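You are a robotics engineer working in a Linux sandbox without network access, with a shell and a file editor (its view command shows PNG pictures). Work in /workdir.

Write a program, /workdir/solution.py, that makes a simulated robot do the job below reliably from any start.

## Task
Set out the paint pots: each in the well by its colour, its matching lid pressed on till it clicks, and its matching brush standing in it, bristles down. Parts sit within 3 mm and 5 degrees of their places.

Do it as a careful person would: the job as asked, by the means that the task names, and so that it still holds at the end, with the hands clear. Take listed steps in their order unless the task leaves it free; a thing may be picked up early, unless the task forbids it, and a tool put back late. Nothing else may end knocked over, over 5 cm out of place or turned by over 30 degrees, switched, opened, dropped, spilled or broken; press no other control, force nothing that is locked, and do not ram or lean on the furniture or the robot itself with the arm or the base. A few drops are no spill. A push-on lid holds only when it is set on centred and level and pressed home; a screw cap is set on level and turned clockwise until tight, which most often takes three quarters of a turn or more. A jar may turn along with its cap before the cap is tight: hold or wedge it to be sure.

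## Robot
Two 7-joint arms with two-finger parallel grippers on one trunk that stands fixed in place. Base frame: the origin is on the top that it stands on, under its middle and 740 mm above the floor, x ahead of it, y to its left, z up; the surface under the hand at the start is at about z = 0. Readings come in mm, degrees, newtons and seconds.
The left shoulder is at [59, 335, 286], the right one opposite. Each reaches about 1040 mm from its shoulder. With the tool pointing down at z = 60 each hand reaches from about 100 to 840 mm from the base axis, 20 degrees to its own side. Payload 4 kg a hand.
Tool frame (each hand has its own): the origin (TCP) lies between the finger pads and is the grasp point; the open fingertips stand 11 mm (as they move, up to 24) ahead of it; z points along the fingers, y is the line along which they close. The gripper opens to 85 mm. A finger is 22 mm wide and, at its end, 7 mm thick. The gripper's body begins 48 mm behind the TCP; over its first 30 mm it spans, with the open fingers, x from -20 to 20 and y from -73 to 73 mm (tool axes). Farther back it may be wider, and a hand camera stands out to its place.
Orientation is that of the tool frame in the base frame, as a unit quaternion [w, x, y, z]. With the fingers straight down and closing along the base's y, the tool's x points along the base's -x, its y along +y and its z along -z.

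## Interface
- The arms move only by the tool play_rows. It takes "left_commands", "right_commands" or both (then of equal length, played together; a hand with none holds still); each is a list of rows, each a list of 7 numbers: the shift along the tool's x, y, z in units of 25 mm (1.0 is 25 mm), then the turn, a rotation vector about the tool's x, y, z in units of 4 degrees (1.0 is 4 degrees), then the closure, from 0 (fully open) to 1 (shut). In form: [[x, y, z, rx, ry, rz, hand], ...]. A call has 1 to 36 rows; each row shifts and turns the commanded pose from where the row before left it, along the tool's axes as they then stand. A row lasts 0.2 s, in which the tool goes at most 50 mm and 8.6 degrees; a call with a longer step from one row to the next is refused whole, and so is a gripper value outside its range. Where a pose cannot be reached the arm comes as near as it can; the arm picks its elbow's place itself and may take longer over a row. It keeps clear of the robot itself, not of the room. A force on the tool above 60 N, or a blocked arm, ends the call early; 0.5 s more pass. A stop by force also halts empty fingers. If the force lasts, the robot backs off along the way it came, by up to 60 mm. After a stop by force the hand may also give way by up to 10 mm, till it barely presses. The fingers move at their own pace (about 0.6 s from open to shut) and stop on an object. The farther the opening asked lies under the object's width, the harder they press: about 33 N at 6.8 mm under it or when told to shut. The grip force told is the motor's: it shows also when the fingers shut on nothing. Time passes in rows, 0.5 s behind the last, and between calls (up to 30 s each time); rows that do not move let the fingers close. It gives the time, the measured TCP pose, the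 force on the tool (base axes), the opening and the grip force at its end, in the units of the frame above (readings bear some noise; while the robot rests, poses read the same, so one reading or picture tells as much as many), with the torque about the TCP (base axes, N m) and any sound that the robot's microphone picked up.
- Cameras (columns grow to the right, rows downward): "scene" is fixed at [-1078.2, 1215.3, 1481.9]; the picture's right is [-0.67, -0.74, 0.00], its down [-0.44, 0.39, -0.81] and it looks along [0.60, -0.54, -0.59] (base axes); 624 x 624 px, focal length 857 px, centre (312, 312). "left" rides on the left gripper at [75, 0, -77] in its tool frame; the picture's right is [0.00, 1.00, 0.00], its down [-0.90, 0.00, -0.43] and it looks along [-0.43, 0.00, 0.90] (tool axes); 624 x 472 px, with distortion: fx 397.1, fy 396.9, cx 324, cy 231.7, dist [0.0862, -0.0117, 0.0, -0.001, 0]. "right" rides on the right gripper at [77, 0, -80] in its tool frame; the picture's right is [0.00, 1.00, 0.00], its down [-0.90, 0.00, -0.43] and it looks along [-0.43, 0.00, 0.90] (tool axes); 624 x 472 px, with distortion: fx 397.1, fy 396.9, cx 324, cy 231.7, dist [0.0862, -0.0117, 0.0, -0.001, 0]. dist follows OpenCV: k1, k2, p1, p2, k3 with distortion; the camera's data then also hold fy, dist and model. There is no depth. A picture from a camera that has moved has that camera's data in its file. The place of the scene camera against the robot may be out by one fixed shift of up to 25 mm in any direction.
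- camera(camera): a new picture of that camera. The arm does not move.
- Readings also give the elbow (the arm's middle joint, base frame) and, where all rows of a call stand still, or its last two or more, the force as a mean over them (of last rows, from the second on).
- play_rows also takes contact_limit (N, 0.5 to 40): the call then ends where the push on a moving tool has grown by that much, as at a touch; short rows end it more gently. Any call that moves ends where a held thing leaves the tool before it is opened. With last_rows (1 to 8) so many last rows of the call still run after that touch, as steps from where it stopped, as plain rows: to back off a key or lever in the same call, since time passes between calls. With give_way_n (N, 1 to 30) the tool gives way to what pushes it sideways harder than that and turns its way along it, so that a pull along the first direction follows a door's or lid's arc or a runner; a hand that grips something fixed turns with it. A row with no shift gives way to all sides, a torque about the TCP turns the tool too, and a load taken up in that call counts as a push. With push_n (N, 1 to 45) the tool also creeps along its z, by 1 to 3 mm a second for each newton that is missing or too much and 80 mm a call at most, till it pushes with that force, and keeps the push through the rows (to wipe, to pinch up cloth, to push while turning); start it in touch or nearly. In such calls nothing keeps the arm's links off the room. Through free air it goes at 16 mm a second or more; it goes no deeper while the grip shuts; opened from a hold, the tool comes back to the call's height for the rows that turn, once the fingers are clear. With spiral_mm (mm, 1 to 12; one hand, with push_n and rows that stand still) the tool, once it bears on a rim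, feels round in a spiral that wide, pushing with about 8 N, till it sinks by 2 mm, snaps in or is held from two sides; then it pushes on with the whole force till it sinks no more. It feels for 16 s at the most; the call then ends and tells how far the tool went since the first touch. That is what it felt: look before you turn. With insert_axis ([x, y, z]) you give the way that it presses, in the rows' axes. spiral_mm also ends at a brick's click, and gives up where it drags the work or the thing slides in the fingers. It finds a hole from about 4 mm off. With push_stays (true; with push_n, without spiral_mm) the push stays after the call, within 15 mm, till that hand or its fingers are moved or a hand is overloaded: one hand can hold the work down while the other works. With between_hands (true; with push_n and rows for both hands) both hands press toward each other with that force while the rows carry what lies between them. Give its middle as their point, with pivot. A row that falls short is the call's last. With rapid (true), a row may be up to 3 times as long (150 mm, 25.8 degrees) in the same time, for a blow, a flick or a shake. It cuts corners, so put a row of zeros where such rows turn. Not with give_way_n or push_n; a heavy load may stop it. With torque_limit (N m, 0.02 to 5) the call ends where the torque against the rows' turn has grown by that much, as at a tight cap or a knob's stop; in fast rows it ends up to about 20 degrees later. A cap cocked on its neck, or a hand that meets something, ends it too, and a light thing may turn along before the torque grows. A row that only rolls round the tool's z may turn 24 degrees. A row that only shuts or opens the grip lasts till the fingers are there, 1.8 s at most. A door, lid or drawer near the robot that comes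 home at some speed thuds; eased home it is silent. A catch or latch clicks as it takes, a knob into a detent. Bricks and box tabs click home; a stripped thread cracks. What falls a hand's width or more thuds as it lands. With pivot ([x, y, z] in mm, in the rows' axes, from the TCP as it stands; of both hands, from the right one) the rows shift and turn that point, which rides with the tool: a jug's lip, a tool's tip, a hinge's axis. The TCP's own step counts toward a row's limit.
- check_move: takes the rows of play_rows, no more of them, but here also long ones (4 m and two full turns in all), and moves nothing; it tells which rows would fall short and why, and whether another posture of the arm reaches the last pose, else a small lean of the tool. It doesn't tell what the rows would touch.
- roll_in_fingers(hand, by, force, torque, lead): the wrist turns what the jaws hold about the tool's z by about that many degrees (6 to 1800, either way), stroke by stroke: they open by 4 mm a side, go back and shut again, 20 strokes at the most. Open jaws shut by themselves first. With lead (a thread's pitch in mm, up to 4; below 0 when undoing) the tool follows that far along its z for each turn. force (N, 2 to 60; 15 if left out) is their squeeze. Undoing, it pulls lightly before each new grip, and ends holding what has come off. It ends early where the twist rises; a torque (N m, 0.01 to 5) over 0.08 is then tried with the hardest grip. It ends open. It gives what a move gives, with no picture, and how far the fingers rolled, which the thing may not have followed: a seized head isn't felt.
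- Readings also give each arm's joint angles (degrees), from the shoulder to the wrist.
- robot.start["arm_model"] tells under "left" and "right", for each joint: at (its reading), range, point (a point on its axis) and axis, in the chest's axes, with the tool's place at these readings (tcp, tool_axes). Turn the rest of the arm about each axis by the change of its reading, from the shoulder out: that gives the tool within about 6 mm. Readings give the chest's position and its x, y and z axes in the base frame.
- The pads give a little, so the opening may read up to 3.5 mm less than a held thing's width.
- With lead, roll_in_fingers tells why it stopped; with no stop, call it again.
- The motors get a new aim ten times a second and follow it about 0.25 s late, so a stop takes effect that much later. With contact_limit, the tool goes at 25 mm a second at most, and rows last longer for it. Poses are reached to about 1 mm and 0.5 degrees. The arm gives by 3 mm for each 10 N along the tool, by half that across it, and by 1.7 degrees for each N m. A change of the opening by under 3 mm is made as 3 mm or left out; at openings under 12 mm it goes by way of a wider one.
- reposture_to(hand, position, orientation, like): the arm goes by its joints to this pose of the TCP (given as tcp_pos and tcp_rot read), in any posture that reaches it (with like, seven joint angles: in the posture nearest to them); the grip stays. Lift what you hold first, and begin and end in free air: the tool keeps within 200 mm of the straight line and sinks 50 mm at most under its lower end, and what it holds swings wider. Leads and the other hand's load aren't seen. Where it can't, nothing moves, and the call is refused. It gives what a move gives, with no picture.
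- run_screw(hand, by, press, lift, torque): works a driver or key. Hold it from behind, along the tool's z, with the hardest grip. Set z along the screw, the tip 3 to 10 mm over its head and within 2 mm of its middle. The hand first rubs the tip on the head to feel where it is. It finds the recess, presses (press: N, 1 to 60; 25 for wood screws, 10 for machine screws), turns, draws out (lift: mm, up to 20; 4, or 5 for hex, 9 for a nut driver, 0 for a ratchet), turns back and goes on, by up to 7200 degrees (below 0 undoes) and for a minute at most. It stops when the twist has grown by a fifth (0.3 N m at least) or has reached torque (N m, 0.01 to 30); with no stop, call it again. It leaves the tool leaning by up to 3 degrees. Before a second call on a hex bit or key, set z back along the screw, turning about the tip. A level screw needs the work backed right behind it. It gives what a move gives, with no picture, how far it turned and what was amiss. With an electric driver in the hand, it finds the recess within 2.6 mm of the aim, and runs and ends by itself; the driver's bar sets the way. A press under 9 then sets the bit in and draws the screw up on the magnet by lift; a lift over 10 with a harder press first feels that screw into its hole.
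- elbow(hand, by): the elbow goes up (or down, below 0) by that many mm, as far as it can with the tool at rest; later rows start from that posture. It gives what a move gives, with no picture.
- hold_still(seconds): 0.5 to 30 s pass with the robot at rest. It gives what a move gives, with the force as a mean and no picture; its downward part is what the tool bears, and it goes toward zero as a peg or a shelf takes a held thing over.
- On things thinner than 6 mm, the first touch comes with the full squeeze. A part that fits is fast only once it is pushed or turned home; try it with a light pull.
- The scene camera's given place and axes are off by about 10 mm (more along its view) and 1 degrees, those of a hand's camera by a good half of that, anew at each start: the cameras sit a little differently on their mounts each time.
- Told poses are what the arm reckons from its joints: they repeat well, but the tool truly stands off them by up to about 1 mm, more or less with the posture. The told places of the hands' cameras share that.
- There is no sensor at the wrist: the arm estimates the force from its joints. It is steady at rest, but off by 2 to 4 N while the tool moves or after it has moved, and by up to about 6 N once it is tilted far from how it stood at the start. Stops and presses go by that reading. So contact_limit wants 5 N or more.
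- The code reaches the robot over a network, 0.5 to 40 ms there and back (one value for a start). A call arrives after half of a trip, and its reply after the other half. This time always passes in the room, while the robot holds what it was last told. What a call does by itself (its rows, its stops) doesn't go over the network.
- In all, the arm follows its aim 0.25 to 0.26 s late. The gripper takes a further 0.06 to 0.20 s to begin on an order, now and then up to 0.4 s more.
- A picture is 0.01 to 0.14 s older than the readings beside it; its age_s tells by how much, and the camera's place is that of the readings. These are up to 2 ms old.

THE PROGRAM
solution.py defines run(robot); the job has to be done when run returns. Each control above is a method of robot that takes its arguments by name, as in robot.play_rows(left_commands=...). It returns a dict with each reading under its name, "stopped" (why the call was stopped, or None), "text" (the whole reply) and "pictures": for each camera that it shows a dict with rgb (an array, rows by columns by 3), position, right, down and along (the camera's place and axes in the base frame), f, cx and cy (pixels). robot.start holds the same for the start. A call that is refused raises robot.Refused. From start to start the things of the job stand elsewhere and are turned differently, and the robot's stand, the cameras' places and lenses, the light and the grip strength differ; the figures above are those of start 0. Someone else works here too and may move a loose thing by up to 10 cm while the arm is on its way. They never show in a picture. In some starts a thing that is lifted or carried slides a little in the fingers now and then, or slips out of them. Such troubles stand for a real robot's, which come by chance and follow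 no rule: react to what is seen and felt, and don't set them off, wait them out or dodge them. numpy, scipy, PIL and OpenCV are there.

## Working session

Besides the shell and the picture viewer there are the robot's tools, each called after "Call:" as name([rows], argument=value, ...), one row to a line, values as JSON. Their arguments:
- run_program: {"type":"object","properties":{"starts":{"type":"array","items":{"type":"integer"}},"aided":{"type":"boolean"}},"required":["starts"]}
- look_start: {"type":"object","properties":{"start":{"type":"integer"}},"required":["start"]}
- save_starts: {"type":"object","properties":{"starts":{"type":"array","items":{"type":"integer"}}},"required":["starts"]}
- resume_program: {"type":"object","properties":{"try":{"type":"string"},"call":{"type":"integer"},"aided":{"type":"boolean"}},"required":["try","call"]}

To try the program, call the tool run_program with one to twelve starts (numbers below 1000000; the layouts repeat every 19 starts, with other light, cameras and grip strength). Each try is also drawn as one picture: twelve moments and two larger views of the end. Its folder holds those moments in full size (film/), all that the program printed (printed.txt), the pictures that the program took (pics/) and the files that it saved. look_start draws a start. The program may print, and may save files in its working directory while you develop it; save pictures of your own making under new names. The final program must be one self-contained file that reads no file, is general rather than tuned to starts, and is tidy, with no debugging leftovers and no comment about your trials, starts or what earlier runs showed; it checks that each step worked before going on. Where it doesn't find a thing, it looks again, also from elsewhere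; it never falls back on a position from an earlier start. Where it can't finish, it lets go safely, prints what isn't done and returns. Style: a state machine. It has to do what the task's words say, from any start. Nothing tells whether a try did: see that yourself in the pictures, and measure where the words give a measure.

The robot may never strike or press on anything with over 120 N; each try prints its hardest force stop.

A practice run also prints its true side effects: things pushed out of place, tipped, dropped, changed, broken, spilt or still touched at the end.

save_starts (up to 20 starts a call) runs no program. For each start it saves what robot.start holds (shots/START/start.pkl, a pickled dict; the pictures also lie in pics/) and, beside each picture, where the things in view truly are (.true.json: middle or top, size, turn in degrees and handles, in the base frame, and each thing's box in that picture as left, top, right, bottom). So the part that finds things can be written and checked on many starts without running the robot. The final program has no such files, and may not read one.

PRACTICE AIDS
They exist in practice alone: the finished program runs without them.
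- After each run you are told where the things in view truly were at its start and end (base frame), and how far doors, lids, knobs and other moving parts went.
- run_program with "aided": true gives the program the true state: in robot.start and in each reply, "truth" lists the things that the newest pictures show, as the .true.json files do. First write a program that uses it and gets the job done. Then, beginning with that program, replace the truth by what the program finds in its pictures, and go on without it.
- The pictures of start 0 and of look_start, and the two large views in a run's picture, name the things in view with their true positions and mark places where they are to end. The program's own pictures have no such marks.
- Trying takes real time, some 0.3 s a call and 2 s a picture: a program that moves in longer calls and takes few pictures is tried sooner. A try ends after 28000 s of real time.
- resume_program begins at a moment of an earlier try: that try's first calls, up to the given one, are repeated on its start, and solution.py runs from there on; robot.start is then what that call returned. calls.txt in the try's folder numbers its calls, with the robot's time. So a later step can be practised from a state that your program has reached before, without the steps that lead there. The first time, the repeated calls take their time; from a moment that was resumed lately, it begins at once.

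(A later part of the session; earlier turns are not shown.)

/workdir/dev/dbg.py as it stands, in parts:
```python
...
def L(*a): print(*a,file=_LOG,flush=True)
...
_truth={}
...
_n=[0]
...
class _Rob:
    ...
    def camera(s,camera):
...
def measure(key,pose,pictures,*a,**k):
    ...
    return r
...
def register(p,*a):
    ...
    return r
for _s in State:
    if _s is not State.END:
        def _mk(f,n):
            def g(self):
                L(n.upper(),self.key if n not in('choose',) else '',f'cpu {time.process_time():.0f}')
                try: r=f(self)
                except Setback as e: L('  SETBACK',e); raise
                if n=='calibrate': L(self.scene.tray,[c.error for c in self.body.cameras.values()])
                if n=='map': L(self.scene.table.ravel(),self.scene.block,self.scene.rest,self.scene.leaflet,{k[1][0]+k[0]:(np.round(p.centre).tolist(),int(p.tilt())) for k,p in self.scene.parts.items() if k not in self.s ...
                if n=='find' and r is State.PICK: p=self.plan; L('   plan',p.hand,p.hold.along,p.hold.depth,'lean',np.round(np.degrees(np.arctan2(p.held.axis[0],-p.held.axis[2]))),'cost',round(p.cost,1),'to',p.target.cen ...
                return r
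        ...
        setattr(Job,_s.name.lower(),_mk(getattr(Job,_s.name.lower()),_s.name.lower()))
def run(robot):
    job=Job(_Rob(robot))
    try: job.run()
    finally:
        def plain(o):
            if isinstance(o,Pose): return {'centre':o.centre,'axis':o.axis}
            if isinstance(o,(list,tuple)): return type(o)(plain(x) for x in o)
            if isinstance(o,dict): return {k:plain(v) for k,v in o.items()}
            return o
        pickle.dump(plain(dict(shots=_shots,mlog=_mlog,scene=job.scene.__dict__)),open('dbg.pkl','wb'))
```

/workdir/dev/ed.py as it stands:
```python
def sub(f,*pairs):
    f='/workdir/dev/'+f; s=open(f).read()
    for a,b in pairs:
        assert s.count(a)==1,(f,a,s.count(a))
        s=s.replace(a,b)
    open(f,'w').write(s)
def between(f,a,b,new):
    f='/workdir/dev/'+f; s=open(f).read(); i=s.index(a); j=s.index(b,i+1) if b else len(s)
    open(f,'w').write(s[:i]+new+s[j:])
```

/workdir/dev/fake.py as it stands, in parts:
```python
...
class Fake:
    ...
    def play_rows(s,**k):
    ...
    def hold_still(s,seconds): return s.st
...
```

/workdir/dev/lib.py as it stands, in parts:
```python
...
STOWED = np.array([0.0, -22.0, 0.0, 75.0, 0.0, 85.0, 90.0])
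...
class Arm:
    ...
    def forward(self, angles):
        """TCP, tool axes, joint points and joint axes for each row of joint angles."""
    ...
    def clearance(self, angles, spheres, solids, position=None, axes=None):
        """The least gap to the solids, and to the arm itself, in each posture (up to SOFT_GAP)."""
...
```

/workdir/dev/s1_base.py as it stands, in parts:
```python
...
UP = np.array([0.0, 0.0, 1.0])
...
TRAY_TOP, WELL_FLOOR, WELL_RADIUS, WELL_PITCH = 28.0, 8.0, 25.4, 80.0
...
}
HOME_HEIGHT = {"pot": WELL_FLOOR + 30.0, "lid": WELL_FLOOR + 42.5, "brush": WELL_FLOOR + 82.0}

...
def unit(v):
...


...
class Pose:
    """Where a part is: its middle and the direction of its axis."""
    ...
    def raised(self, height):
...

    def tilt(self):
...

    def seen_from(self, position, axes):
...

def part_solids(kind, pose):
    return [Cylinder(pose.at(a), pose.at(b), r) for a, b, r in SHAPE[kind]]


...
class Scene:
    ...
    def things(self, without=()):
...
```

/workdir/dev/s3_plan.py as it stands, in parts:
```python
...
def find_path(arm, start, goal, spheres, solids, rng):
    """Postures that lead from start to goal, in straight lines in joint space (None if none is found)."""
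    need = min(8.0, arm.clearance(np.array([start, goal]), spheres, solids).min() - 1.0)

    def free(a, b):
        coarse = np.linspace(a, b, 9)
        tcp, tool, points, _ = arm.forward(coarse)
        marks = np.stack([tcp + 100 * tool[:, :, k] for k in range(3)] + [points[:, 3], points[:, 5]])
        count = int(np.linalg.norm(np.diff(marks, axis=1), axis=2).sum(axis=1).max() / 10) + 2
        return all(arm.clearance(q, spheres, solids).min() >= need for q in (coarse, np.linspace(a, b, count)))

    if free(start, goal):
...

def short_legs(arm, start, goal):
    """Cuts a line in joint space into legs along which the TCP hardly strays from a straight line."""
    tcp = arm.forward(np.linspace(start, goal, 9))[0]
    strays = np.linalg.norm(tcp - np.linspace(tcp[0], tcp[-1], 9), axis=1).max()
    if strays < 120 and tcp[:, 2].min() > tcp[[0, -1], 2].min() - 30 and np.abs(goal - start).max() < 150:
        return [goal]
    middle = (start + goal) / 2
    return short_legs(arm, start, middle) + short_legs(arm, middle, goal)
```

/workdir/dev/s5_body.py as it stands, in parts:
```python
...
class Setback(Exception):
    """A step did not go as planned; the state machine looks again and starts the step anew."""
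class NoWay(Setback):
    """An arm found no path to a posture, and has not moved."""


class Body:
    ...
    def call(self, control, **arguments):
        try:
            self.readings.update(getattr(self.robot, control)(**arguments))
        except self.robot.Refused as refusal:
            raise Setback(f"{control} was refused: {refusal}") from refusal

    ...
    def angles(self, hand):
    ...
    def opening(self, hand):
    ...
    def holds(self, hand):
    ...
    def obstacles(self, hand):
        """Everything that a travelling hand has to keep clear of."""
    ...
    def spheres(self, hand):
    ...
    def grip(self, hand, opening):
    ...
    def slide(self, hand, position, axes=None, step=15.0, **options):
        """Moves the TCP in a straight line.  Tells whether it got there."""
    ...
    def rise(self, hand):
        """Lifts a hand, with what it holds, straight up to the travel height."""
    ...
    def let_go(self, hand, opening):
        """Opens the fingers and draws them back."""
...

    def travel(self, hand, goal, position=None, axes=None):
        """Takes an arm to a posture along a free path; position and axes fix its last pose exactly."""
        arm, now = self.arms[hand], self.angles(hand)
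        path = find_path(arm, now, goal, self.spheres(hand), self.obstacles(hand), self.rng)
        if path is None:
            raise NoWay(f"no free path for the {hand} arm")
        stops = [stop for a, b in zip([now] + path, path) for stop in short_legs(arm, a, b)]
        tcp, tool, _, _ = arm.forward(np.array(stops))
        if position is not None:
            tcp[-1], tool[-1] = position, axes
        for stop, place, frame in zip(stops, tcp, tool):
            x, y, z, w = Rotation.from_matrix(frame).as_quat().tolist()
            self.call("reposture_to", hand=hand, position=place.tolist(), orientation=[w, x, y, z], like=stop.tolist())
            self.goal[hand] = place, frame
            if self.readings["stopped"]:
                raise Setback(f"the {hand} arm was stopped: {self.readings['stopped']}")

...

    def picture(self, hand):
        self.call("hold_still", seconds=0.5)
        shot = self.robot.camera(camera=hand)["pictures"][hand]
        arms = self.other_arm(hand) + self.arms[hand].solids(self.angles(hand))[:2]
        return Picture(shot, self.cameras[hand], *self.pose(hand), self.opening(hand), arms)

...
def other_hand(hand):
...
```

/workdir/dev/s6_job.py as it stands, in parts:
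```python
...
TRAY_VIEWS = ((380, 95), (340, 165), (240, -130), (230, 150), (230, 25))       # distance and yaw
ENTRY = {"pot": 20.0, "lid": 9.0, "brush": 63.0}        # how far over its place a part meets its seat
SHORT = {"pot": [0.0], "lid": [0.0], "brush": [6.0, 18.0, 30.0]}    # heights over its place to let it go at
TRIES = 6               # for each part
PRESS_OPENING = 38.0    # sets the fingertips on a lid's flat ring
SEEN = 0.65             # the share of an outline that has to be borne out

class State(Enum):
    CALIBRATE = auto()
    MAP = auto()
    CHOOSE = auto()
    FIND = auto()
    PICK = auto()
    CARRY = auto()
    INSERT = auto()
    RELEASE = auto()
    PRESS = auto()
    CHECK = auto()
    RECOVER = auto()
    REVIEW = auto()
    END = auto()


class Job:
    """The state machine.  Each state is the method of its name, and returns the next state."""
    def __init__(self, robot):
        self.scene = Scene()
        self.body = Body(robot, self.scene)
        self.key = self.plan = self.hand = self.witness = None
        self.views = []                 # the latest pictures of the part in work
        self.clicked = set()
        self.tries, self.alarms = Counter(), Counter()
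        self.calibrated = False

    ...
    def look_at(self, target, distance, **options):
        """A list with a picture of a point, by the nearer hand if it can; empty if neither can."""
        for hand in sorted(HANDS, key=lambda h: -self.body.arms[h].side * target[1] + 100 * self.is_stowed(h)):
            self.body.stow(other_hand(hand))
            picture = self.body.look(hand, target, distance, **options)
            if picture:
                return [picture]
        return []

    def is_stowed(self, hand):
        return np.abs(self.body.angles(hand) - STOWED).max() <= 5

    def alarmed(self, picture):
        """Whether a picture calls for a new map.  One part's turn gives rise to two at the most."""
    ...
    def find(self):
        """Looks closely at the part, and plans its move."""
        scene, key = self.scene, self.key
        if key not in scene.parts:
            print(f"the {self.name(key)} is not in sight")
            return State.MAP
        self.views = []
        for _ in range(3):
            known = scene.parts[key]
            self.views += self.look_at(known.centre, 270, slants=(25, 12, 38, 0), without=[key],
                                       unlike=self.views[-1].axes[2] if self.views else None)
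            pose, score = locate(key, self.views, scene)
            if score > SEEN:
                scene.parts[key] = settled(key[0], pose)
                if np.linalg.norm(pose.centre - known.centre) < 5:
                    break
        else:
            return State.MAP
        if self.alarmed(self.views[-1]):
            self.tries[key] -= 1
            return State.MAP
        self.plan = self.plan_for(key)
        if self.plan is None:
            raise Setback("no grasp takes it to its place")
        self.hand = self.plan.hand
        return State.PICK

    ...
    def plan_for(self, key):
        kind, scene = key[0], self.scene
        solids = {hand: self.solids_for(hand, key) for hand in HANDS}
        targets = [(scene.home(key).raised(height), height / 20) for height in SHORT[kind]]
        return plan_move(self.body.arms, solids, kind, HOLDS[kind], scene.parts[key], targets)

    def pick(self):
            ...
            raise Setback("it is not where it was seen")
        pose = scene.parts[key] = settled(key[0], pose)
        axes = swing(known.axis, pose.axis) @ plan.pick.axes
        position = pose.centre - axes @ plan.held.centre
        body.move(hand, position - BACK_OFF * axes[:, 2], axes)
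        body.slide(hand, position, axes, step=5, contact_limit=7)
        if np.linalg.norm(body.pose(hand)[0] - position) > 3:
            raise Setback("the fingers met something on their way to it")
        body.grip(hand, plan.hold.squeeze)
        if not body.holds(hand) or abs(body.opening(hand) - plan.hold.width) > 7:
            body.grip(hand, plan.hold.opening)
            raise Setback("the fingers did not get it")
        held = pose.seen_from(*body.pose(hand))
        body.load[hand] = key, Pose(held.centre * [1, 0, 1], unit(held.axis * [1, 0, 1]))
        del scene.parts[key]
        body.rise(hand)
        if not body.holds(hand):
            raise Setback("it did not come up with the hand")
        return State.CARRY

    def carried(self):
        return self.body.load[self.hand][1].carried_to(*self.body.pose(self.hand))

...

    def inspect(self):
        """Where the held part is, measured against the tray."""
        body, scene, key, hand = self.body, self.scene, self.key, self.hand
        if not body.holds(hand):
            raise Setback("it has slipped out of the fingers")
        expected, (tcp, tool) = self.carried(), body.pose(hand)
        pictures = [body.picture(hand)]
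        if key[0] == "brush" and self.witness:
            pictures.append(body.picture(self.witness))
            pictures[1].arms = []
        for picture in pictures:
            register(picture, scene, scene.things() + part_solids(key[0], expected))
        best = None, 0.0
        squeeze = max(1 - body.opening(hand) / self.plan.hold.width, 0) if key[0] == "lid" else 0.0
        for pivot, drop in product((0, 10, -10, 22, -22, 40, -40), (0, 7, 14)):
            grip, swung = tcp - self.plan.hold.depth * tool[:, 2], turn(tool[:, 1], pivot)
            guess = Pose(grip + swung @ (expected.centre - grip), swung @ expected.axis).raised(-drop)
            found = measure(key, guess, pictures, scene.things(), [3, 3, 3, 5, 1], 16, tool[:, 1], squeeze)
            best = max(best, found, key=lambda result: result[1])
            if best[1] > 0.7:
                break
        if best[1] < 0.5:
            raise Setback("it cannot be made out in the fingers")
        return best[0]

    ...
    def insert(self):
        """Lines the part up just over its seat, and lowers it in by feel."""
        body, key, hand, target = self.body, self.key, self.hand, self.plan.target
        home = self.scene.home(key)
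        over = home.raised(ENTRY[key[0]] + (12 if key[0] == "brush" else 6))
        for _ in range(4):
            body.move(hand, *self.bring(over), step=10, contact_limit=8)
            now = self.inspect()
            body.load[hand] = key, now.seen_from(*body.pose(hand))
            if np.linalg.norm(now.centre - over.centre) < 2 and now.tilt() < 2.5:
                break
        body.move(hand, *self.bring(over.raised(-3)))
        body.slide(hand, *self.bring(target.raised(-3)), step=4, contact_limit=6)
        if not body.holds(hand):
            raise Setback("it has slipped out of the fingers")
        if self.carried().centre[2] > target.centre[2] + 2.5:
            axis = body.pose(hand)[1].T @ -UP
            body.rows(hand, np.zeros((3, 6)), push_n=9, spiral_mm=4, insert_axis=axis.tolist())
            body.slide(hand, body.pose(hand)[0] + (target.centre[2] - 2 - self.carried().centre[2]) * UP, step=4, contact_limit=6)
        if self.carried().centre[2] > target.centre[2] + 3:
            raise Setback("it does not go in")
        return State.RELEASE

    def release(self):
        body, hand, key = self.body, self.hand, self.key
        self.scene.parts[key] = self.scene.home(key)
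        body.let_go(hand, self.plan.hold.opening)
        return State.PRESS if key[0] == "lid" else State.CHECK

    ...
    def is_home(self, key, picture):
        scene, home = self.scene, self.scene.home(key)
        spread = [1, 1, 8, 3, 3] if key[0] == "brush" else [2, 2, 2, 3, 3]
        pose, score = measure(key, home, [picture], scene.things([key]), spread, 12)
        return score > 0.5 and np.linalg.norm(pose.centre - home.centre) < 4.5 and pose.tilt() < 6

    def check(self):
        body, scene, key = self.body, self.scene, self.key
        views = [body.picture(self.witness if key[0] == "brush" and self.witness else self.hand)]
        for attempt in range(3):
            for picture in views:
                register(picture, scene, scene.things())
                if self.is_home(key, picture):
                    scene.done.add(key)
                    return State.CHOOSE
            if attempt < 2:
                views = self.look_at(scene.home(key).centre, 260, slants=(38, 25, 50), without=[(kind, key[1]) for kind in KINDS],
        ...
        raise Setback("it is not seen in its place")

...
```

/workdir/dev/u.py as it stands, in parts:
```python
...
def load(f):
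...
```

View /workdir/runs/011_start3/film.png

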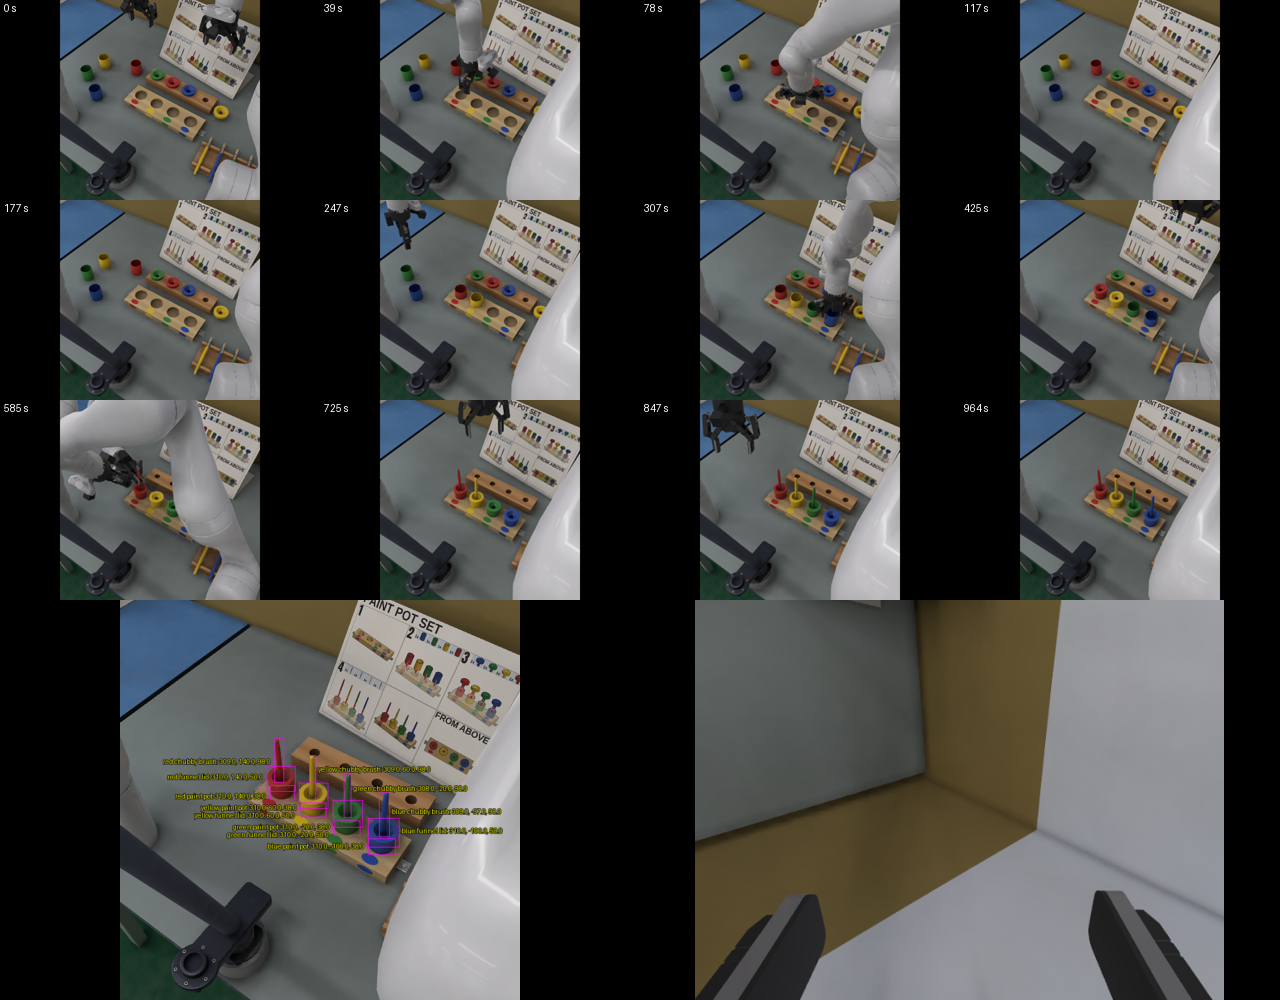

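```bash
cd /workdir; grep -n -B14 -A6 SETBACK runs/011_start3/log.txt | cut -c1-190 | head -70; grep -n -i refus runs/011_start3/calls.txt | cut -c1-400; sed -n 1,3p runs/011_start3/calls.txt | cut -c1-300; cat dev/fake.py
```

```text
402-   register 396 [0. 0. 0.]
403-   register 398 [0.6 0.9 0. ]
404-   inspect ('brush', 'yellow') pics [396, 398] at [310.3  60.4 164.9] ax [-0.2  0.1 57.3] moved [-0.1  0.  -0.2] 0.1 score 0.76 ERR [ 0.3  0.4 -1.1] tilt 0
405-  #399 t648 play l  [301.2  54.5 188.9] F [-3.9  4.3 -3.4] w 10.8 41.5 
406-  #400 t652 play l {'contact_limit': 6} [300.3  54.7 124. ] F [-4.7  4.  -3.3] w 10.8 42.1 stopped in row 18 (left hand): the force on the tool changed by as much as was asked; the comma
407-RELEASE ('brush', 'yellow') cpu 42
408-  #401 t653 play l  [300.3  54.7 123.9] F [-4.9  3.9 -3.9] w 32.0 0.0 
409-  #402 t654 play l  [262.8  32.7 135.8] F [-5.4  3.  -3.8] w 32.0 0.1 
410-  #403 t655 play l  [263.2  33.3 167.5] F [-6.5  3.4 -3.3] w 32.0 0.1 
411-CHECK ('brush', 'yellow') cpu 42
412-   register 405 [ 0.6  0.9 -0. ]
413-   is_home ('brush', 'yellow') pics [405] at [309.9  60.4  90. ] ax [-0.3 -0.5 57.3] moved [0. 0. 0.] 0.6 score 0.86 ERR [ 0.9  0.4 -8. ] tilt 0
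414-CHOOSE  cpu 42
415-FIND ('brush', 'green') cpu 42
416:  SETBACK no free path for the left arm
417-RECOVER ('brush', 'green') cpu 43
418-MAP ('brush', 'green') cpu 43
419-  #406 t659 repo l  [ 245.8 -106.3  217.9] F [-2.1  3.3 -2.9] w 32.0 0.2 
420-  #407 t661 repo l  [270.8 127.4 399.7] F [-2.4  1.8 -4.3] w 32.0 0.1 
421-  #408 t664 repo l  [361.  328.4 635.6] F [-3.9  2.  -1.7] w 32.0 0.1 
422-  #409 t669 repo r  [ 105.  -132.4  349.4] F [ 1.1 -0.2 -0.2] w 85.2 0.1 
--
469-   register 482 [0. 0. 0.]
470-   register 484 [1.2 0.7 0.5]
471-   inspect ('brush', 'green') pics [482, 484] at [309.9 -20.2 165.4] ax [-0.3  0.2 57.3] moved [-0.1 -0.   0.5] 0.1 score 0.86 ERR [0.9 0.8 0.4] tilt 0
472-  #485 t793 play l  [299.8 -26.5 185. ] F [-5.4  4.7 -3.8] w 10.4 41.5 
473-  #486 t797 play l {'contact_limit': 6} [299.4 -25.5 121.8] F [-3.5  3.9 -4.7] w 10.4 41.5 stopped in row 18 (left hand): the force on the tool changed by as much as was asked; the comma
474-RELEASE ('brush', 'green') cpu 53
475-  #487 t798 play l  [299.5 -25.5 121.7] F [-3.6  3.7 -5.2] w 32.0 0.0 
476-  #488 t799 play l  [260.5 -48.5 121.9] F [-5.6  4.4 -5. ] w 32.0 0.0 
477-  #489 t801 play l  [260.5 -48.  196.9] F [-4.2  3.8 -4.6] w 32.0 0.1 
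478-CHECK ('brush', 'green') cpu 53
479-   register 491 [1.2 0.7 0.6]
480-   is_home ('brush', 'green') pics [491] at [309.8 -19.5  90. ] ax [-0.3 -0.7 57.3] moved [-0.1  0.   0. ] 0.7 score 0.76 ERR [ 1.8  0.5 -8. ] tilt 0
481-CHOOSE  cpu 53
482-FIND ('brush', 'blue') cpu 53
483:  SETBACK reposture_to was refused: it found no way there; nothing moved
484-RECOVER ('brush', 'blue') cpu 53
485-MAP ('brush', 'blue') cpu 53
486:  SETBACK reposture_to was refused: it found no way there; nothing moved
487-RECOVER ('brush', 'blue') cpu 53
488-MAP ('brush', 'blue') cpu 53
489:  SETBACK reposture_to was refused: it found no way there; nothing moved
490-RECOVER ('brush', 'blue') cpu 53
491-MAP ('brush', 'blue') cpu 53
492-  #492 t804 repo l  [256.4  60.9 267.4] F [-4.5  1.8 -5.1] w 32.0 0.1 
493-  #493 t809 repo l  [360.1 328.6 635.1] F [-3.1  1.7 -2.3] w 32.0 0.0 
494-  #494 t814 repo r  [ 151.6 -159.3  391.7] F [ 1.3 -2.2  0.4] w 85.2 0.1 
495-  #495 t815 repo r  [  64.9 -141.6  380.8] F [ 1.1 -1.3  1.3] w 85.2 0.0 
1 1.4 s play_rows
2 2.3 s play_rows
3 5.6 s reposture_to
import pickle,numpy as np,sys
sys.path.insert(0,'/workdir'); sys.path.insert(0,'/workdir/dev')
import importlib,solution as S
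from scipy.spatial.transform import Rotation
class Fake:
    class Refused(Exception): pass
    def __init__(s,n):
        s.start=pickle.load(open(f'/workdir/shots/{n}/start.pkl','rb')); s.st=dict(s.start); s.arms={h:S.Arm(s.start,h) for h in S.HANDS}
    def set(s,h,q):
        p,R,pts,_=s.arms[h].forward(q[None]); x,y,z,w=Rotation.from_matrix(R[0]).as_quat()
        s.st.update({h+'_tcp_pos':p[0],h+'_tcp_rot':[w,x,y,z],h+'_joint angles':q,h+'_elbow':pts[0,3]})
    def reposture_to(s,hand,position,orientation,like):
        s.st['clock']+=np.abs(np.array(like)-s.st[hand+'_joint angles']).max()/20+.5; s.set(hand,np.array(like)); return s.st
    def play_rows(s,**k):
        for h in S.HANDS:
            for r in k.get(h+'_commands',[]):
                q=np.array(s.st[h+'_joint angles'])[None]; p,R,_,_=s.arms[h].forward(q)
                s.set(h,s.arms[h].follow(q,p+R[0]@np.array(r[:3])*25,R@S.turn(r[3:6],4.0))[0])
        return s.st
    def hold_still(s,seconds): return s.st
    def camera(s,camera): return s.start
if __name__=='__main__':
    import os,time; os.chdir('/tmp')
    for n in sys.argv[1:]:
        t=time.time(); S.run(Fake(int(n))); print('cpu',time.time()-t)
```

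```bash
cd /workdir/dev; cat > e.py <<'EOF'
from ed import *
sub('s1_base.py',('"brush": WELL_FLOOR + 82.0}','"brush": WELL_FLOOR + 90.0}'),
('''def part_solids(kind, pose):''','''class Eased:
    """A solid that is taken to be smaller by a margin."""

    def __init__(self, solid, margin):
        self.solid, self.margin, self.centre, self.extent = solid, margin, solid.centre, solid.extent

    def distance(self, points):
        return self.solid.distance(points) + self.margin


def part_solids(kind, pose):'''))
sub('s3_plan.py',('''    need = min(8.0, arm.clearance(np.array([start, goal]), spheres, solids).min() - 1.0)
''','''    if arm.clearance(goal[None], spheres, solids)[0] < -10:
        return None
    need = min(9.0, arm.clearance(np.array([start, goal]), spheres, []).min()) - 1
    gaps = [arm.clearance(np.array([start, goal]), spheres, [solid]).min() for solid in solids]
    solids = [Eased(solid, max(need + 1 - gap, 0)) for solid, gap in zip(solids, gaps)]
'''),
('def short_legs(arm, start, goal):','def short_legs(arm, start, goal, longest):'),
('.max() < 150:','.max() < longest:'),
('short_legs(arm, start, middle) + short_legs(arm, middle, goal)','short_legs(arm, start, middle, longest) + short_legs(arm, middle, goal, longest)'))
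sub('s5_body.py',('''    """An arm found no path to a posture, and has not moved."""''','''    """An arm found no way to where it was to go."""'''),
('raise Setback(f"{control} was refused','raise NoWay(f"{control} was refused'))
between('s5_body.py','    def travel(','    def picture(','''    def leg(self, hand, angles, position, axes):
        """Moves an arm by its joints.  Tells whether the robot took the order."""
        x, y, z, w = Rotation.from_matrix(axes).as_quat().tolist()
        try:
            self.call("reposture_to", hand=hand, position=position.tolist(), orientation=[w, x, y, z], like=angles.tolist())
        except NoWay:
            return False
        self.goal[hand] = position, axes
        if self.readings["stopped"]:
            raise Setback(f"the {hand} arm was stopped: {self.readings['stopped']}")
        return True

    def travel(self, hand, goal, position=None, axes=None):
        """Takes an arm to a posture along a free path; position and axes fix its last pose exactly."""
        arm = self.arms[hand]
        for longest in (150, 60, 25):
            now = self.angles(hand)
            path = find_path(arm, now, goal, self.spheres(hand), self.obstacles(hand), self.rng)
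            if path is None:
                continue
            stops = [stop for a, b in zip([now] + path, path) for stop in short_legs(arm, a, b, longest)]
            tcp, tool, _, _ = arm.forward(np.array(stops))
            if position is not None:
                tcp[-1], tool[-1] = position, axes
            if all(self.leg(hand, *stop) for stop in zip(stops, tcp, tool)):
                return
        raise NoWay(f"no free path for the {hand} arm")

    def is_stowed(self, hand):
        return np.abs(self.angles(hand) - STOWED).max() <= 5

    def stow(self, hand):
        """Takes an arm up and out of the way, after the other one if that hinders it."""
        try:
            if not self.is_stowed(hand):
                self.travel(hand, STOWED)
        except NoWay:
            self.travel(other_hand(hand), STOWED)
            self.travel(hand, STOWED)

''')
sub('s6_job.py',('"brush": 63.0}','"brush": 61.0}'),
('"brush": [6.0, 18.0, 30.0]}','"brush": [0.0, 12.0, 24.0]}'),
('height / 20) for height','height / 8) for height'),
('100 * self.is_stowed(h)','100 * self.body.is_stowed(h)'),
('''    def is_stowed(self, hand):
        return np.abs(self.body.angles(hand) - STOWED).max() <= 5

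''',''),
('''        expected, (tcp, tool) = self.carried(), body.pose(hand)
        pictures = [body.picture(hand)]
        if key[0] == "brush" and self.witness:
            pictures.append(body.picture(self.witness))
            pictures[1].arms = []
        for picture in pictures:
            register(picture, scene, scene.things() + part_solids(key[0], expected))
        best = None, 0.0
''','''        expected, (tcp, tool) = self.carried(), body.pose(hand)
        pictures, best = self.close_views(expected), (None, 0.0)
'''),
('''    def inspect(self):''','''    def close_views(self, pose):
        """Pictures, placed by the tray, of the part in work by the hand that is at it and by the witness."""
        pictures = [self.body.picture(hand) for hand in (self.hand, self.witness) if hand]
        for picture in pictures:
            picture.arms = []
            register(picture, self.scene, self.scene.things() + part_solids(self.key[0], pose))
        return pictures

    def inspect(self):'''),
('''        self.hand = self.plan.hand
''','''        self.hand, self.witness = self.plan.hand, None
'''),
('''        over = home.raised(ENTRY[key[0]] + (12 if key[0] == "brush" else 6))
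''','''        over = home.raised(min(ENTRY[key[0]] + 6, self.carried().centre[2] - home.centre[2] + 6))
'''),
('''        body, hand, key = self.body, self.hand, self.key
        self.scene.parts[key] = self.scene.home(key)
        body.let_go(hand, self.plan.hold.opening)
''','''        """Lets the part go.  A brush that then leans is taken again and set anew."""
        body, scene, key, hand, hold = self.body, self.scene, self.key, self.hand, self.plan.hold
        home = scene.home(key)
        if key[0] == "brush":
            body.slide(hand, body.pose(hand)[0] + FREE_FALL * UP)
            body.grip(hand, hold.opening)
            body.call("hold_still", seconds=1.0)
            pose, score = measure(key, home, self.close_views(home), scene.things(), [3, 3, 2, 3, 3], 16)
            if score > 0.5 and not stands_true(pose, home) and self.resets[key] < RESETS:
                self.resets[key] += 1
                self.plan.target = home
                self.take(pose)
                return State.INSERT
        scene.parts[key] = home
        body.let_go(hand, hold.opening)
'''),
('''        body.grip(hand, plan.hold.squeeze)
        if not body.holds(hand) or abs(body.opening(hand) - plan.hold.width) > 7:
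            body.grip(hand, plan.hold.opening)
            raise Setback("the fingers did not get it")
        held = pose.seen_from(*body.pose(hand))
        body.load[hand] = key, Pose(held.centre * [1, 0, 1], unit(held.axis * [1, 0, 1]))
        del scene.parts[key]
        body.rise(hand)
''','''        self.take(pose)
        body.rise(hand)
'''),
('''    def carried(self):''','''    def take(self, pose):
        """Shuts the fingers on the part, which is at pose."""
        body, hand, hold = self.body, self.hand, self.plan.hold
        body.grip(hand, hold.squeeze)
        if not body.holds(hand) or abs(body.opening(hand) - hold.width) > 7:
            body.let_go(hand, hold.opening)
            raise Setback("the fingers did not get it")
        held = pose.seen_from(*body.pose(hand))
        body.load[hand] = self.key, Pose(held.centre * [1, 0, 1], unit(held.axis * [1, 0, 1]))
        self.scene.parts.pop(self.key, None)

    def carried(self):'''),
('''        self.tries, self.alarms = Counter(), Counter()''','''        self.tries, self.alarms, self.resets = Counter(), Counter(), Counter()'''),
('''PRESS_OPENING =''','''RESETS = 6              # of a brush that leans
FREE_FALL = 0.0
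PRESS_OPENING ='''),
('''class State(Enum):''','''def stands_true(pose, home):
    return np.linalg.norm((pose.centre - home.centre)[:2]) < 2.4 and pose.tilt() < 1.3


class State(Enum):'''),
('''[1, 1, 8, 3, 3] if key[0] == "brush" else [2, 2, 2, 3, 3]''','''[2, 2, 2, 3, 3]'''),
('''        views = [body.picture(self.witness if key[0] == "brush" and self.witness else self.hand)]
''','''        views = [body.picture(self.witness or self.hand)]
        if self.witness:
            body.stow(self.witness)
'''),
)
EOF
python3 e.py; cat > x1.py <<'EOF'
# ---- experiment: release variants
_var=[0]; _VARS=[0.0,0.7,2.0]; RESETS=8
_st=stands_true
def stands_true(pose,home):
    global FREE_FALL
    t=[v for k,v in _truth.items() if 'brush' in k and v['tilt']<30 and abs(v['centre'][1]-home.centre[1])<20]
    L('   STAND',FREE_FALL,'off',(pose.centre-home.centre),'ax',np.round(pose.axis*57.3,1),'toolz',_job[0].body.pose(_job[0].hand)[1][:,2].round(1),'true',[(v['centre'],v['tilt']) for v in t],_st(pose,home))
    _var[0]+=1; FREE_FALL=_VARS[_var[0]%3]
    return False
_init=Job.__init__
def _i(self,r): _init(self,r); _job[0]=self
Job.__init__=_i
EOF
cd ..; dev/build.sh dev/dbg.py dev/x1.py
```

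```text
1770 solution.py
```

Call:
run_program(starts=[111], aided=true)

```text
start 111: the program ran to its end; ended at 1402 s after 1069 calls; force stops 0; side effects: none; picture: runs/012_start111/film.png
truly, at the start (base frame, mm): red paint pot middle [371.0, 304.0, 30.0], turned 144.0 degrees; red chubby brush middle [361.0, -410.0, 24.0], turned -122.0 degrees; yellow paint pot middle [224.0, 459.0, 30.0], turned 59.0 degrees; yellow chubby brush middle [440.0, -283.0, 24.0], turned -122.0 degrees; green paint pot middle [328.0, 425.0, 30.0], turned -81.0 degrees; green chubby brush middle [388.0, -368.0, 24.0], turned -122.0 degrees; blue paint pot middle [235.0, 240.0, 30.0], turned -43.0 degrees; blue chubby brush middle [413.0, -327.0, 24.0], turned -122.0 degrees; red funnel lid middle [444.0, 36.0, 29.0], turned -82.0 degrees; yellow funnel lid middle [465.0, -123.0, 29.0], turned -82.0 degrees; green funnel lid middle [434.0, 115.0, 29.0], turned -82.0 degrees; blue funnel lid middle [455.0, -43.0, 29.0], turned -82.0 degrees; lid block middle [450.0, -4.0, 19.0], turned -82.0 degrees; brush rest middle [400.0, -347.0, 13.0], turned -122.0 degrees; leaflet middle [649.0, -18.0, 133.0], turned -86.0 degrees
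truly, at the end (base frame, mm): red paint pot middle [310.0, 140.0, 38.0], turned 148.0 degrees; red chubby brush middle [303.0, 138.0, 98.0], turned -117.0 degrees; yellow paint pot middle [310.0, 60.0, 38.0], turned 68.0 degrees; yellow chubby brush middle [310.0, 63.0, 98.0], turned 130.0 degrees; green paint pot middle [310.0, -20.0, 38.0], turned -81.0 degrees; green chubby brush middle [311.0, -20.0, 98.0], turned 120.0 degrees; blue paint pot middle [310.0, -100.0, 38.0], turned -123.0 degrees; blue chubby brush middle [313.0, -103.0, 98.0], turned 96.0 degrees; red funnel lid middle [310.0, 140.0, 50.0], turned -71.0 degrees; yellow funnel lid middle [310.0, 60.0, 50.0], turned -84.0 degrees; green funnel lid middle [310.0, -20.0, 50.0], turned -83.0 degrees; blue funnel lid middle [310.0, -100.0, 50.0], turned -83.0 degrees
release red brush: the fingers did not get it
the red brush is not in sight
the red brush is not in sight
the red brush is not in sight
the red brush is not in sight
the red brush is not in sight
Not done: red brush
```

```bash
cd /workdir; grep -E "STAND|SETBACK" runs/012_start111/log.txt | cut -c1-170; grep -n -B28 -A3 SETBACK runs/012_start111/log.txt | cut -c1-170 | head -60
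```

```text
   STAND 0.0 off [-4.5 -2.9 -1.2] ax [-5.2 -3.7 56.9] toolz [-0.7 -0.4 -0.5] true [([305.0, 136.0, 98.0], 8)] False
   STAND 0.7 off [-0.3 -1.7  1.4] ax [-2.9 -1.8 57.2] toolz [-0.8 -0.5 -0.4] true [([310.0, 138.0, 98.0], 0)] False
   STAND 2.0 off [-0.8 -0.6  0.9] ax [-2.4 -1.4 57.2] toolz [-0.8 -0.5 -0.4] true [([308.0, 138.0, 98.0], 0)] False
   STAND 0.0 off [-1.4 -1.4  1.2] ax [-2.4 -1.2 57.2] toolz [-0.8 -0.5 -0.3] true [([309.0, 138.0, 98.0], 0)] False
  SETBACK the fingers did not get it
   STAND 0.7 off [ 4.2 -2.1 -0.4] ax [ 2.9 -1.8 57.2] toolz [ 0.8  0.5 -0.3] true [([314.0, 58.0, 98.0], 3)] False
   STAND 2.0 off [ 0.9 -0.5 -0.4] ax [ 0.7  0.  57.3] toolz [ 0.8  0.5 -0.2] true [([310.0, 60.0, 98.0], 0)] True
   STAND 0.0 off [ 0.8 -0.4 -0.4] ax [ 0.2 -0.2 57.3] toolz [ 0.8  0.5 -0.2] true [([310.0, 60.0, 98.0], 0)] True
   STAND 0.7 off [ 0.4  1.  -0.3] ax [ 0.5 -0.  57.3] toolz [ 0.8  0.5 -0.2] true [([310.0, 61.0, 98.0], 0)] True
   STAND 2.0 off [1.5 4.6 0. ] ax [ 2.9  2.8 57.2] toolz [ 0.8  0.5 -0.2] true [([310.0, 65.0, 98.0], 4)] False
   STAND 0.0 off [-0.6 -0.8 -0.3] ax [ 0.4 -0.4 57.3] toolz [ 0.9  0.5 -0.2] true [([309.0, 59.0, 98.0], 0)] True
   STAND 0.7 off [-2.1  2.  -0.7] ax [-0.8  1.3 57.3] toolz [ 0.9  0.5 -0.2] true [([306.0, 62.0, 98.0], 4)] False
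   STAND 2.0 off [ 4.3 -0.1 -0.5] ax [ 4.1 -0.2 57.2] toolz [ 0.9  0.5 -0.2] true [([315.0, 60.0, 98.0], 4)] False
   STAND 0.0 off [ 0.5  2.8 -0.8] ax [ 0.7  1.5 57.3] toolz [ 0.9  0.5 -0.1] true [([310.0, 63.0, 98.0], 2)] False
   STAND 0.7 off [-1.  2.  0.] ax [-1.   0.9 57.3] toolz [ 0.9  0.3 -0.2] true [([307.0, -17.0, 98.0], 3)] False
   STAND 2.0 off [ 5.3 -1.5  0.2] ax [ 4.2 -0.9 57.1] toolz [ 0.9  0.3 -0.3] true [([315.0, -21.0, 98.0], 4)] False
   STAND 0.0 off [-2.6  0.7 -0. ] ax [-2.4  0.4 57.2] toolz [ 0.9  0.3 -0.2] true [([306.0, -19.0, 98.0], 3)] False
   STAND 0.7 off [-1.8  1.6  0.1] ax [-1.2  2.  57.3] toolz [ 0.9  0.3 -0.2] true [([307.0, -18.0, 98.0], 3)] False
   STAND 2.0 off [-0.1  0.3  1.1] ax [-0.7  0.7 57.3] toolz [ 0.9  0.3 -0.2] true [([309.0, -19.0, 98.0], 1)] True
   STAND 0.0 off [ 5.1 -1.4  0.3] ax [ 4.3 -0.4 57.1] toolz [ 0.9  0.3 -0.3] true [([315.0, -21.0, 98.0], 4)] False
   STAND 0.7 off [0.6 0.2 0.2] ax [ 0.6 -0.3 57.3] toolz [ 0.9  0.3 -0.2] true [([310.0, -19.0, 98.0], 0)] True
   STAND 2.0 off [ 4.9 -0.6  0.4] ax [ 3.6 -0.8 57.2] toolz [ 0.9  0.3 -0.2] true [([315.0, -20.0, 98.0], 3)] False
   STAND 0.0 off [ 1.5 -0.4  0.9] ax [ 1.2 -0.1 57.3] toolz [ 0.9  0.3 -0.1] true [([311.0, -20.0, 98.0], 1)] True
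   STAND 0.7 off [-0.9  2.4 -0.3] ax [-1.1  2.2 57.2] toolz [ 0.9  0.3 -0.3] true [([308.0, -97.0, 98.0], 3)] False
393-  #389 t562 play l  [330.7 151.4 130.7] F [-3.  -2.6 -1.7] w 10.8 41.4 
394-  #390 t563 play l {'contact_limit': 6} [330.3 151.2 126.3] F [-3.6 -3.3 -1.1] w 10.8 41.7 stopped in row 2 (left hand): the force on the tool changed by as much as w
395-RELEASE ('brush', 'red') cpu 39
396-  #391 t563 play l  [330.2 151.1 128.5] F [-3.8 -3.  -1.7] w 10.8 41.5 
397-  #392 t564 play l  [330.2 151.2 128.6] F [-3.6 -2.8 -1.5] w 32.4 0.1 
398-   register 395 [ 0.2  1.2 -1.2]
399-   register 397 [-0.2 -0.9  0.2]
400-   release ('brush', 'red') pics [395, 397] at [310.3 139.6  98.9] ax [-2.4 -1.4 57.2] moved [-0.8 -0.6  0.9] 2.8 score 0.85 ERR [2.3 1.6 0.9] tilt 0
401-   STAND 2.0 off [-0.8 -0.6  0.9] ax [-2.4 -1.4 57.2] toolz [-0.8 -0.5 -0.4] true [([308.0, 138.0, 98.0], 0)] False
402-  #398 t569 play l  [330.2 151.2 128.5] F [-3.5 -2.8 -1.4] w 10.4 42.1 
403-INSERT ('brush', 'red') cpu 40
404-  #399 t570 play l {'contact_limit': 8} [333.1 152.8 133.4] F [-2.9 -1.9 -1.2] w 10.4 41.4 
405-   register 401 [0. 0. 0.]
406-   register 403 [-0.3 -1.   0.2]
407-   inspect ('brush', 'red') pics [401, 403] at [312.4 140.6 104.5] ax [ 0.5  0.3 57.3] moved [ 0.4  0.  -0.4] 0.7 score 0.86 ERR [2.4 0.6 0.5] tilt 2
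408-  #404 t573 play l  [331.8 152.1 131.2] F [-3.2 -2.  -1.9] w 10.4 42.1 
409-  #405 t574 play l {'contact_limit': 6} [331.3 152.  127.7] F [-3.6 -2.1 -1.3] w 10.4 41.8 stopped in row 2 (left hand): the force on the tool changed by as much as w
410-RELEASE ('brush', 'red') cpu 40
411-  #406 t575 play l  [331.4 152.1 127.6] F [-3.4 -2.1 -1.3] w 10.4 41.6 
412-  #407 t576 play l  [331.4 152.1 127.6] F [-3.3 -2.1 -1.7] w 32.4 0.0 
413-   register 410 [ 0.1  0.9 -1.4]
414-   register 412 [-0.3 -1.   0.2]
415-   release ('brush', 'red') pics [410, 412] at [309.7 138.8  99.2] ax [-2.4 -1.2 57.2] moved [-1.4 -1.4  1.2] 2.7 score 0.82 ERR [0.7 0.8 1.2] tilt 0
416-   STAND 0.0 off [-1.4 -1.4  1.2] ax [-2.4 -1.2 57.2] toolz [-0.8 -0.5 -0.3] true [([309.0, 138.0, 98.0], 0)] False
417-  #413 t581 play l  [331.4 152.1 127.6] F [-3.3 -2.1 -1.8] w 0.0 31.0 
418-  #414 t582 play l  [331.4 152.1 127.6] F [-3.3 -2.1 -1.7] w 32.0 0.0 
419-  #415 t583 play l  [368.5 173.6 142.9] F [-4.4 -3.3 -1.3] w 32.0 0.1 
420-  #416 t584 play l  [368.7 173.6 160.1] F [-4.3 -3.5 -1.7] w 32.0 0.1 
421:  SETBACK the fingers did not get it
422-RECOVER ('brush', 'red') cpu 40
423-MAP ('brush', 'red') cpu 40
424-  #417 t587 repo r  [ 438.  -125.1  434.1] F [ 0.8  0.2 -1.3] w 85.3 0.0 
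```

```bash
cd /workdir/dev; cat > e.py <<'EOF'
from ed import *
sub('dbg.py',("""                try: r=f(self)
""","""                _snaps.append(_snap(self,n))
                try: r=f(self)
"""),
("""for _s in State:
""","""_snaps=[]; _RESUME=None
def _enc(o):
    if isinstance(o,(Pose,Plan,Reach,Hold,Scene,Camera)): return ('@',type(o).__name__,_enc(dict(o.__dict__)))
    if isinstance(o,np.ndarray): return o.copy()
    if isinstance(o,(Counter,set)): return o.copy()
    if isinstance(o,(list,tuple)): return type(o)(_enc(x) for x in o)
    if isinstance(o,dict): return {k:_enc(v) for k,v in o.items()}
    return o
def _dec(o):
    if isinstance(o,tuple) and len(o)==3 and isinstance(o[0],str) and o[0]=='@':
        r=object.__new__(globals()[o[1]]); r.__dict__.update(_dec(o[2])); return r
    if isinstance(o,Counter): return o
    if isinstance(o,(list,tuple)): return type(o)(_dec(x) for x in o)
    if isinstance(o,dict): return {k:_dec(v) for k,v in o.items()}
    return o
def _snap(j,state):
    b=j.body
    return dict(n=_n[0],state=state,key=j.key,clock=b.readings['clock'],job=_enc({k:v for k,v in j.__dict__.items() if k not in('body','views')}),
                body=_enc({k:v for k,v in b.__dict__.items() if k in('aim','goal','load','cameras')}),readings={k:v for k,v in b.readings.items() if k not in('pictures','truth')})
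for _s in State:
"""),
("""    job=Job(_Rob(robot))
    try: job.run()
""","""    rob=_Rob(robot)
    if _RESUME:
        import base64,zlib
        s=pickle.loads(zlib.decompress(base64.b64decode(_RESUME))); rob.start={**s['readings'],**robot.start}; _n[0]=s['n']
        L('RESUME',s['state'],s['key'],s['clock'],robot.start.get('clock'))
    job=_job[0]=Job(rob)
    if _RESUME:
        job.__dict__.update(_dec(s['job'])); job.body.__dict__.update(_dec(s['body'])); job.body.scene=job.scene
        job.calibrate=lambda: (job.__dict__.pop('calibrate'),State[s['state'].upper()])[1]
    try: _main(job)
"""),
("def run(robot):","def _main(job): job.run()\ndef run(robot):"),
("scene=job.scene.__dict__)),open('dbg.pkl','wb'))","scene=job.scene.__dict__)),open('dbg.pkl','wb')); pickle.dump(_snaps,open('snaps.pkl','wb'))"))
EOF
python3 e.py; cat > snap.py <<'EOF'
# snap.py RUN            list snapshots;  snap.py RUN n [state]  write dev/res.py for resuming at call n
import sys,glob,pickle,zlib,base64
d=sorted(glob.glob('/workdir/runs/'+sys.argv[1]+'*'))[-1]; S=pickle.load(open(d+'/snaps.pkl','rb'))
if len(sys.argv)==2: print(' | '.join(f"{s['n']} {s['state']} {s['key'][1][0]+s['key'][0] if s['key'] else ''}" for s in S if s['state'] in('find','release','lay','recover','review')))
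else:
    s=[s for s in S if s['n']==int(sys.argv[2]) and (len(sys.argv)<4 or s['state']==sys.argv[3])][-1]
    open('/workdir/dev/res.py','w').write('_RESUME='+repr(base64.b64encode(zlib.compress(pickle.dumps(s))).decode())+'\n')
    print(d,s['n'],s['state'],s['key'],s['clock']); print([l.strip() for l in open(d+'/calls.txt') if abs(int(l.split()[0])-s['n'])<2])
EOF
cd ..; grep -n -A12 "RELEASE ('brush', 'green')" runs/011_start16/log.txt | head -3; sed -n 477,481p runs/011_start16/calls.txt
cat > /tmp/xp.py <<'EOF'
import numpy as np
def run(robot):
    def tr(r):
        t=[t for t in r.get('truth') or [] if t.get('name')=='green chubby brush']
        return t and (t[0]['centre'],t[0]['tilt'],t[0]['yaw'])
    r=robot.camera(camera='right'); print([t for t in r['truth'] if t['name']=='green chubby brush'])
    r=robot.play_rows(left_commands=[[0,0,0,0,0,0,1-13/85]]); print(r['clock'],r['left_gripper_width'],r['left_tcp_pos'],tr(r))
    for i in range(6):
        r=robot.hold_still(seconds=0.5); print(r['clock'],r['left_gripper_width'],tr(r))
    r=robot.play_rows(left_commands=[[0,0,0,0,0,0,1-32/85]]); print(r['clock'],r['left_gripper_width'],tr(r))
    for s in (.5,.5,.5,.5,1,2,5,30,30):
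        r=robot.hold_still(seconds=s); print(r['clock'],r['left_gripper_width'],tr(r))
    r=robot.camera(camera='right'); print(tr(r))
EOF
cp /tmp/xp.py solution.py; cd dev; python3 rl.py 012 0.6 3 395 397 410 412 418 420 2>&1 | tail -1; python3 rl.py 012 0.6 2 395 397 410 412
```

```text
466:RELEASE ('brush', 'green') cpu 55
467-  #480 t739 play l  [300.3 -24.1 122.8] F [-3.4 -1.2  2.9] w 32.0 0.1 
468-  #481 t740 play l  [259.1 -39.3 134.6] F [-3.2  0.8  0. ] w 32.0 0.1 
477 732.5 s camera
478 733.5 s play_rows
479 737.7 s play_rows
480 738.7 s play_rows
481 740.0 s play_rows
KeyError: 418
```

View /workdir/v/a.png

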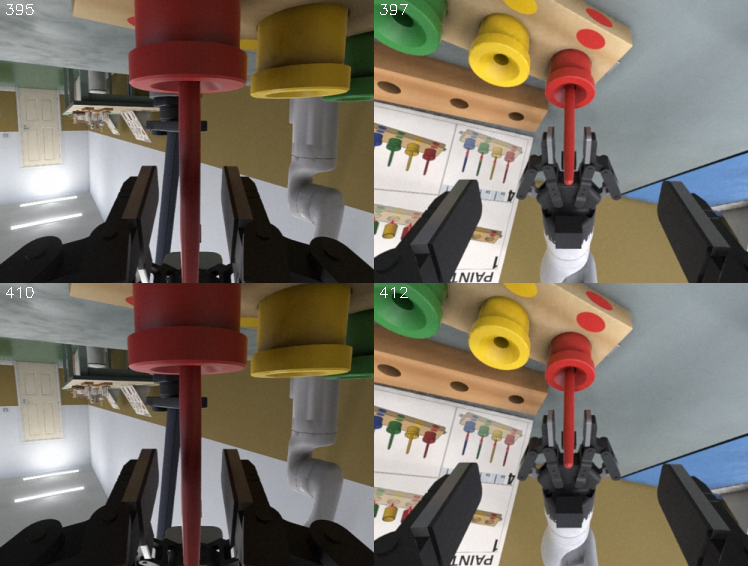

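Call:
resume_program(try="runs/011_start16", call=479, aided=true)

```text
start 16: the program ran to its end; ended at 821 s after 19 calls; force stops 0; side effects: none; picture: runs/013_start16/film.png
truly, at the start (base frame, mm): red paint pot middle [371.0, 304.0, 30.0], turned 144.0 degrees; red chubby brush middle [361.0, -411.0, 24.0], turned -122.0 degrees; yellow paint pot middle [224.0, 459.0, 30.0], turned 59.0 degrees; yellow chubby brush middle [440.0, -283.0, 24.0], turned -122.0 degrees; green paint pot middle [328.0, 425.0, 30.0], turned -81.0 degrees; green chubby brush middle [388.0, -368.0, 24.0], turned -122.0 degrees; blue paint pot middle [235.0, 240.0, 30.0], turned -43.0 degrees; blue chubby brush middle [413.0, -327.0, 24.0], turned -122.0 degrees; red funnel lid middle [444.0, 36.0, 29.0], turned -82.0 degrees; yellow funnel lid middle [465.0, -123.0, 29.0], turned -82.0 degrees; green funnel lid middle [434.0, 115.0, 29.0], turned -82.0 degrees; blue funnel lid middle [455.0, -43.0, 29.0], turned -82.0 degrees; lid block middle [450.0, -4.0, 19.0], turned -82.0 degrees; leaflet middle [649.0, -18.0, 133.0], turned -86.0 degrees; brush rest middle [400.0, -347.0, 13.0], turned -122.0 degrees
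truly, at the end (base frame, mm): red paint pot middle [310.0, 140.0, 38.0], turned 145.0 degrees; red chubby brush middle [314.0, 140.0, 98.0], turned -52.0 degrees; yellow paint pot middle [310.0, 60.0, 38.0], turned 79.0 degrees; yellow chubby brush middle [306.0, 58.0, 98.0], turned 129.0 degrees; green paint pot middle [310.0, -20.0, 38.0], turned -81.0 degrees; green chubby brush middle [307.0, -22.0, 98.0], turned 120.0 degrees; blue paint pot middle [310.0, -100.0, 38.0], turned -103.0 degrees; blue chubby brush middle [413.0, -326.0, 24.0], turned -122.0 degrees; red funnel lid middle [310.0, 140.0, 50.0], turned -52.0 degrees; yellow funnel lid middle [310.0, 60.0, 50.0], turned -82.0 degrees; green funnel lid middle [310.0, -20.0, 50.0], turned -83.0 degrees; blue funnel lid middle [310.0, -100.0, 50.0], turned -93.0 degrees; lid block middle [450.0, -4.0, 19.0], turned -82.0 degrees; leaflet middle [649.0, -18.0, 133.0], turned -86.0 degrees; brush rest middle [401.0, -347.0, 13.0], turned -122.0 degrees
[{'name': 'green chubby brush', 'centre': [310.0, -21.0, 98.0], 'size': [11.0, 11.0, 160.0], 'yaw': 120.0, 'tilt': 0, 'foot_top_z': [18.0, 178.0]}]
739.0 13.3 [300.4, -24.1, 122.9] ([307.0, -22.0, 98.0], 3, 120.0)
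740.1 13.3 ([307.0, -22.0, 98.0], 3, 120.0)
741.1 13.3 ([307.0, -22.0, 98.0], 3, 120.0)
742.2 13.3 ([307.0, -22.0, 98.0], 3, 120.0)
743.2 13.3 ([307.0, -22.0, 98.0], 3, 120.0)
744.2 13.3 ([307.0, -22.0, 98.0], 3, 120.0)
745.3 13.3 ([307.0, -22.0, 98.0], 3, 120.0)
746.2 32.0 ([307.0, -22.0, 98.0], 3, 120.0)
747.3 32.0 ([307.0, -22.0, 98.0], 3, 120.0)
748.3 32.0 ([307.0, -22.0, 98.0], 3, 120.0)
749.4 32.0 ([307.0, -22.0, 98.0], 3, 120.0)
750.4 32.0 ([307.0, -22.0, 98.0], 3, 120.0)
751.9 32.0 ([307.0, -22.0, 98.0], 3, 120.0)
754.5 32.0 ([307.0, -22.0, 98.0], 3, 120.0)
760.0 32.0 ([307.0, -22.0, 98.0], 3, 120.0)
790.5 32.0 ([307.0, -22.0, 98.0], 3, 120.0)
821.1 32.0 ([307.0, -22.0, 98.0], 3, 120.0)
([307.0, -22.0, 98.0], 3, 120.0)
```

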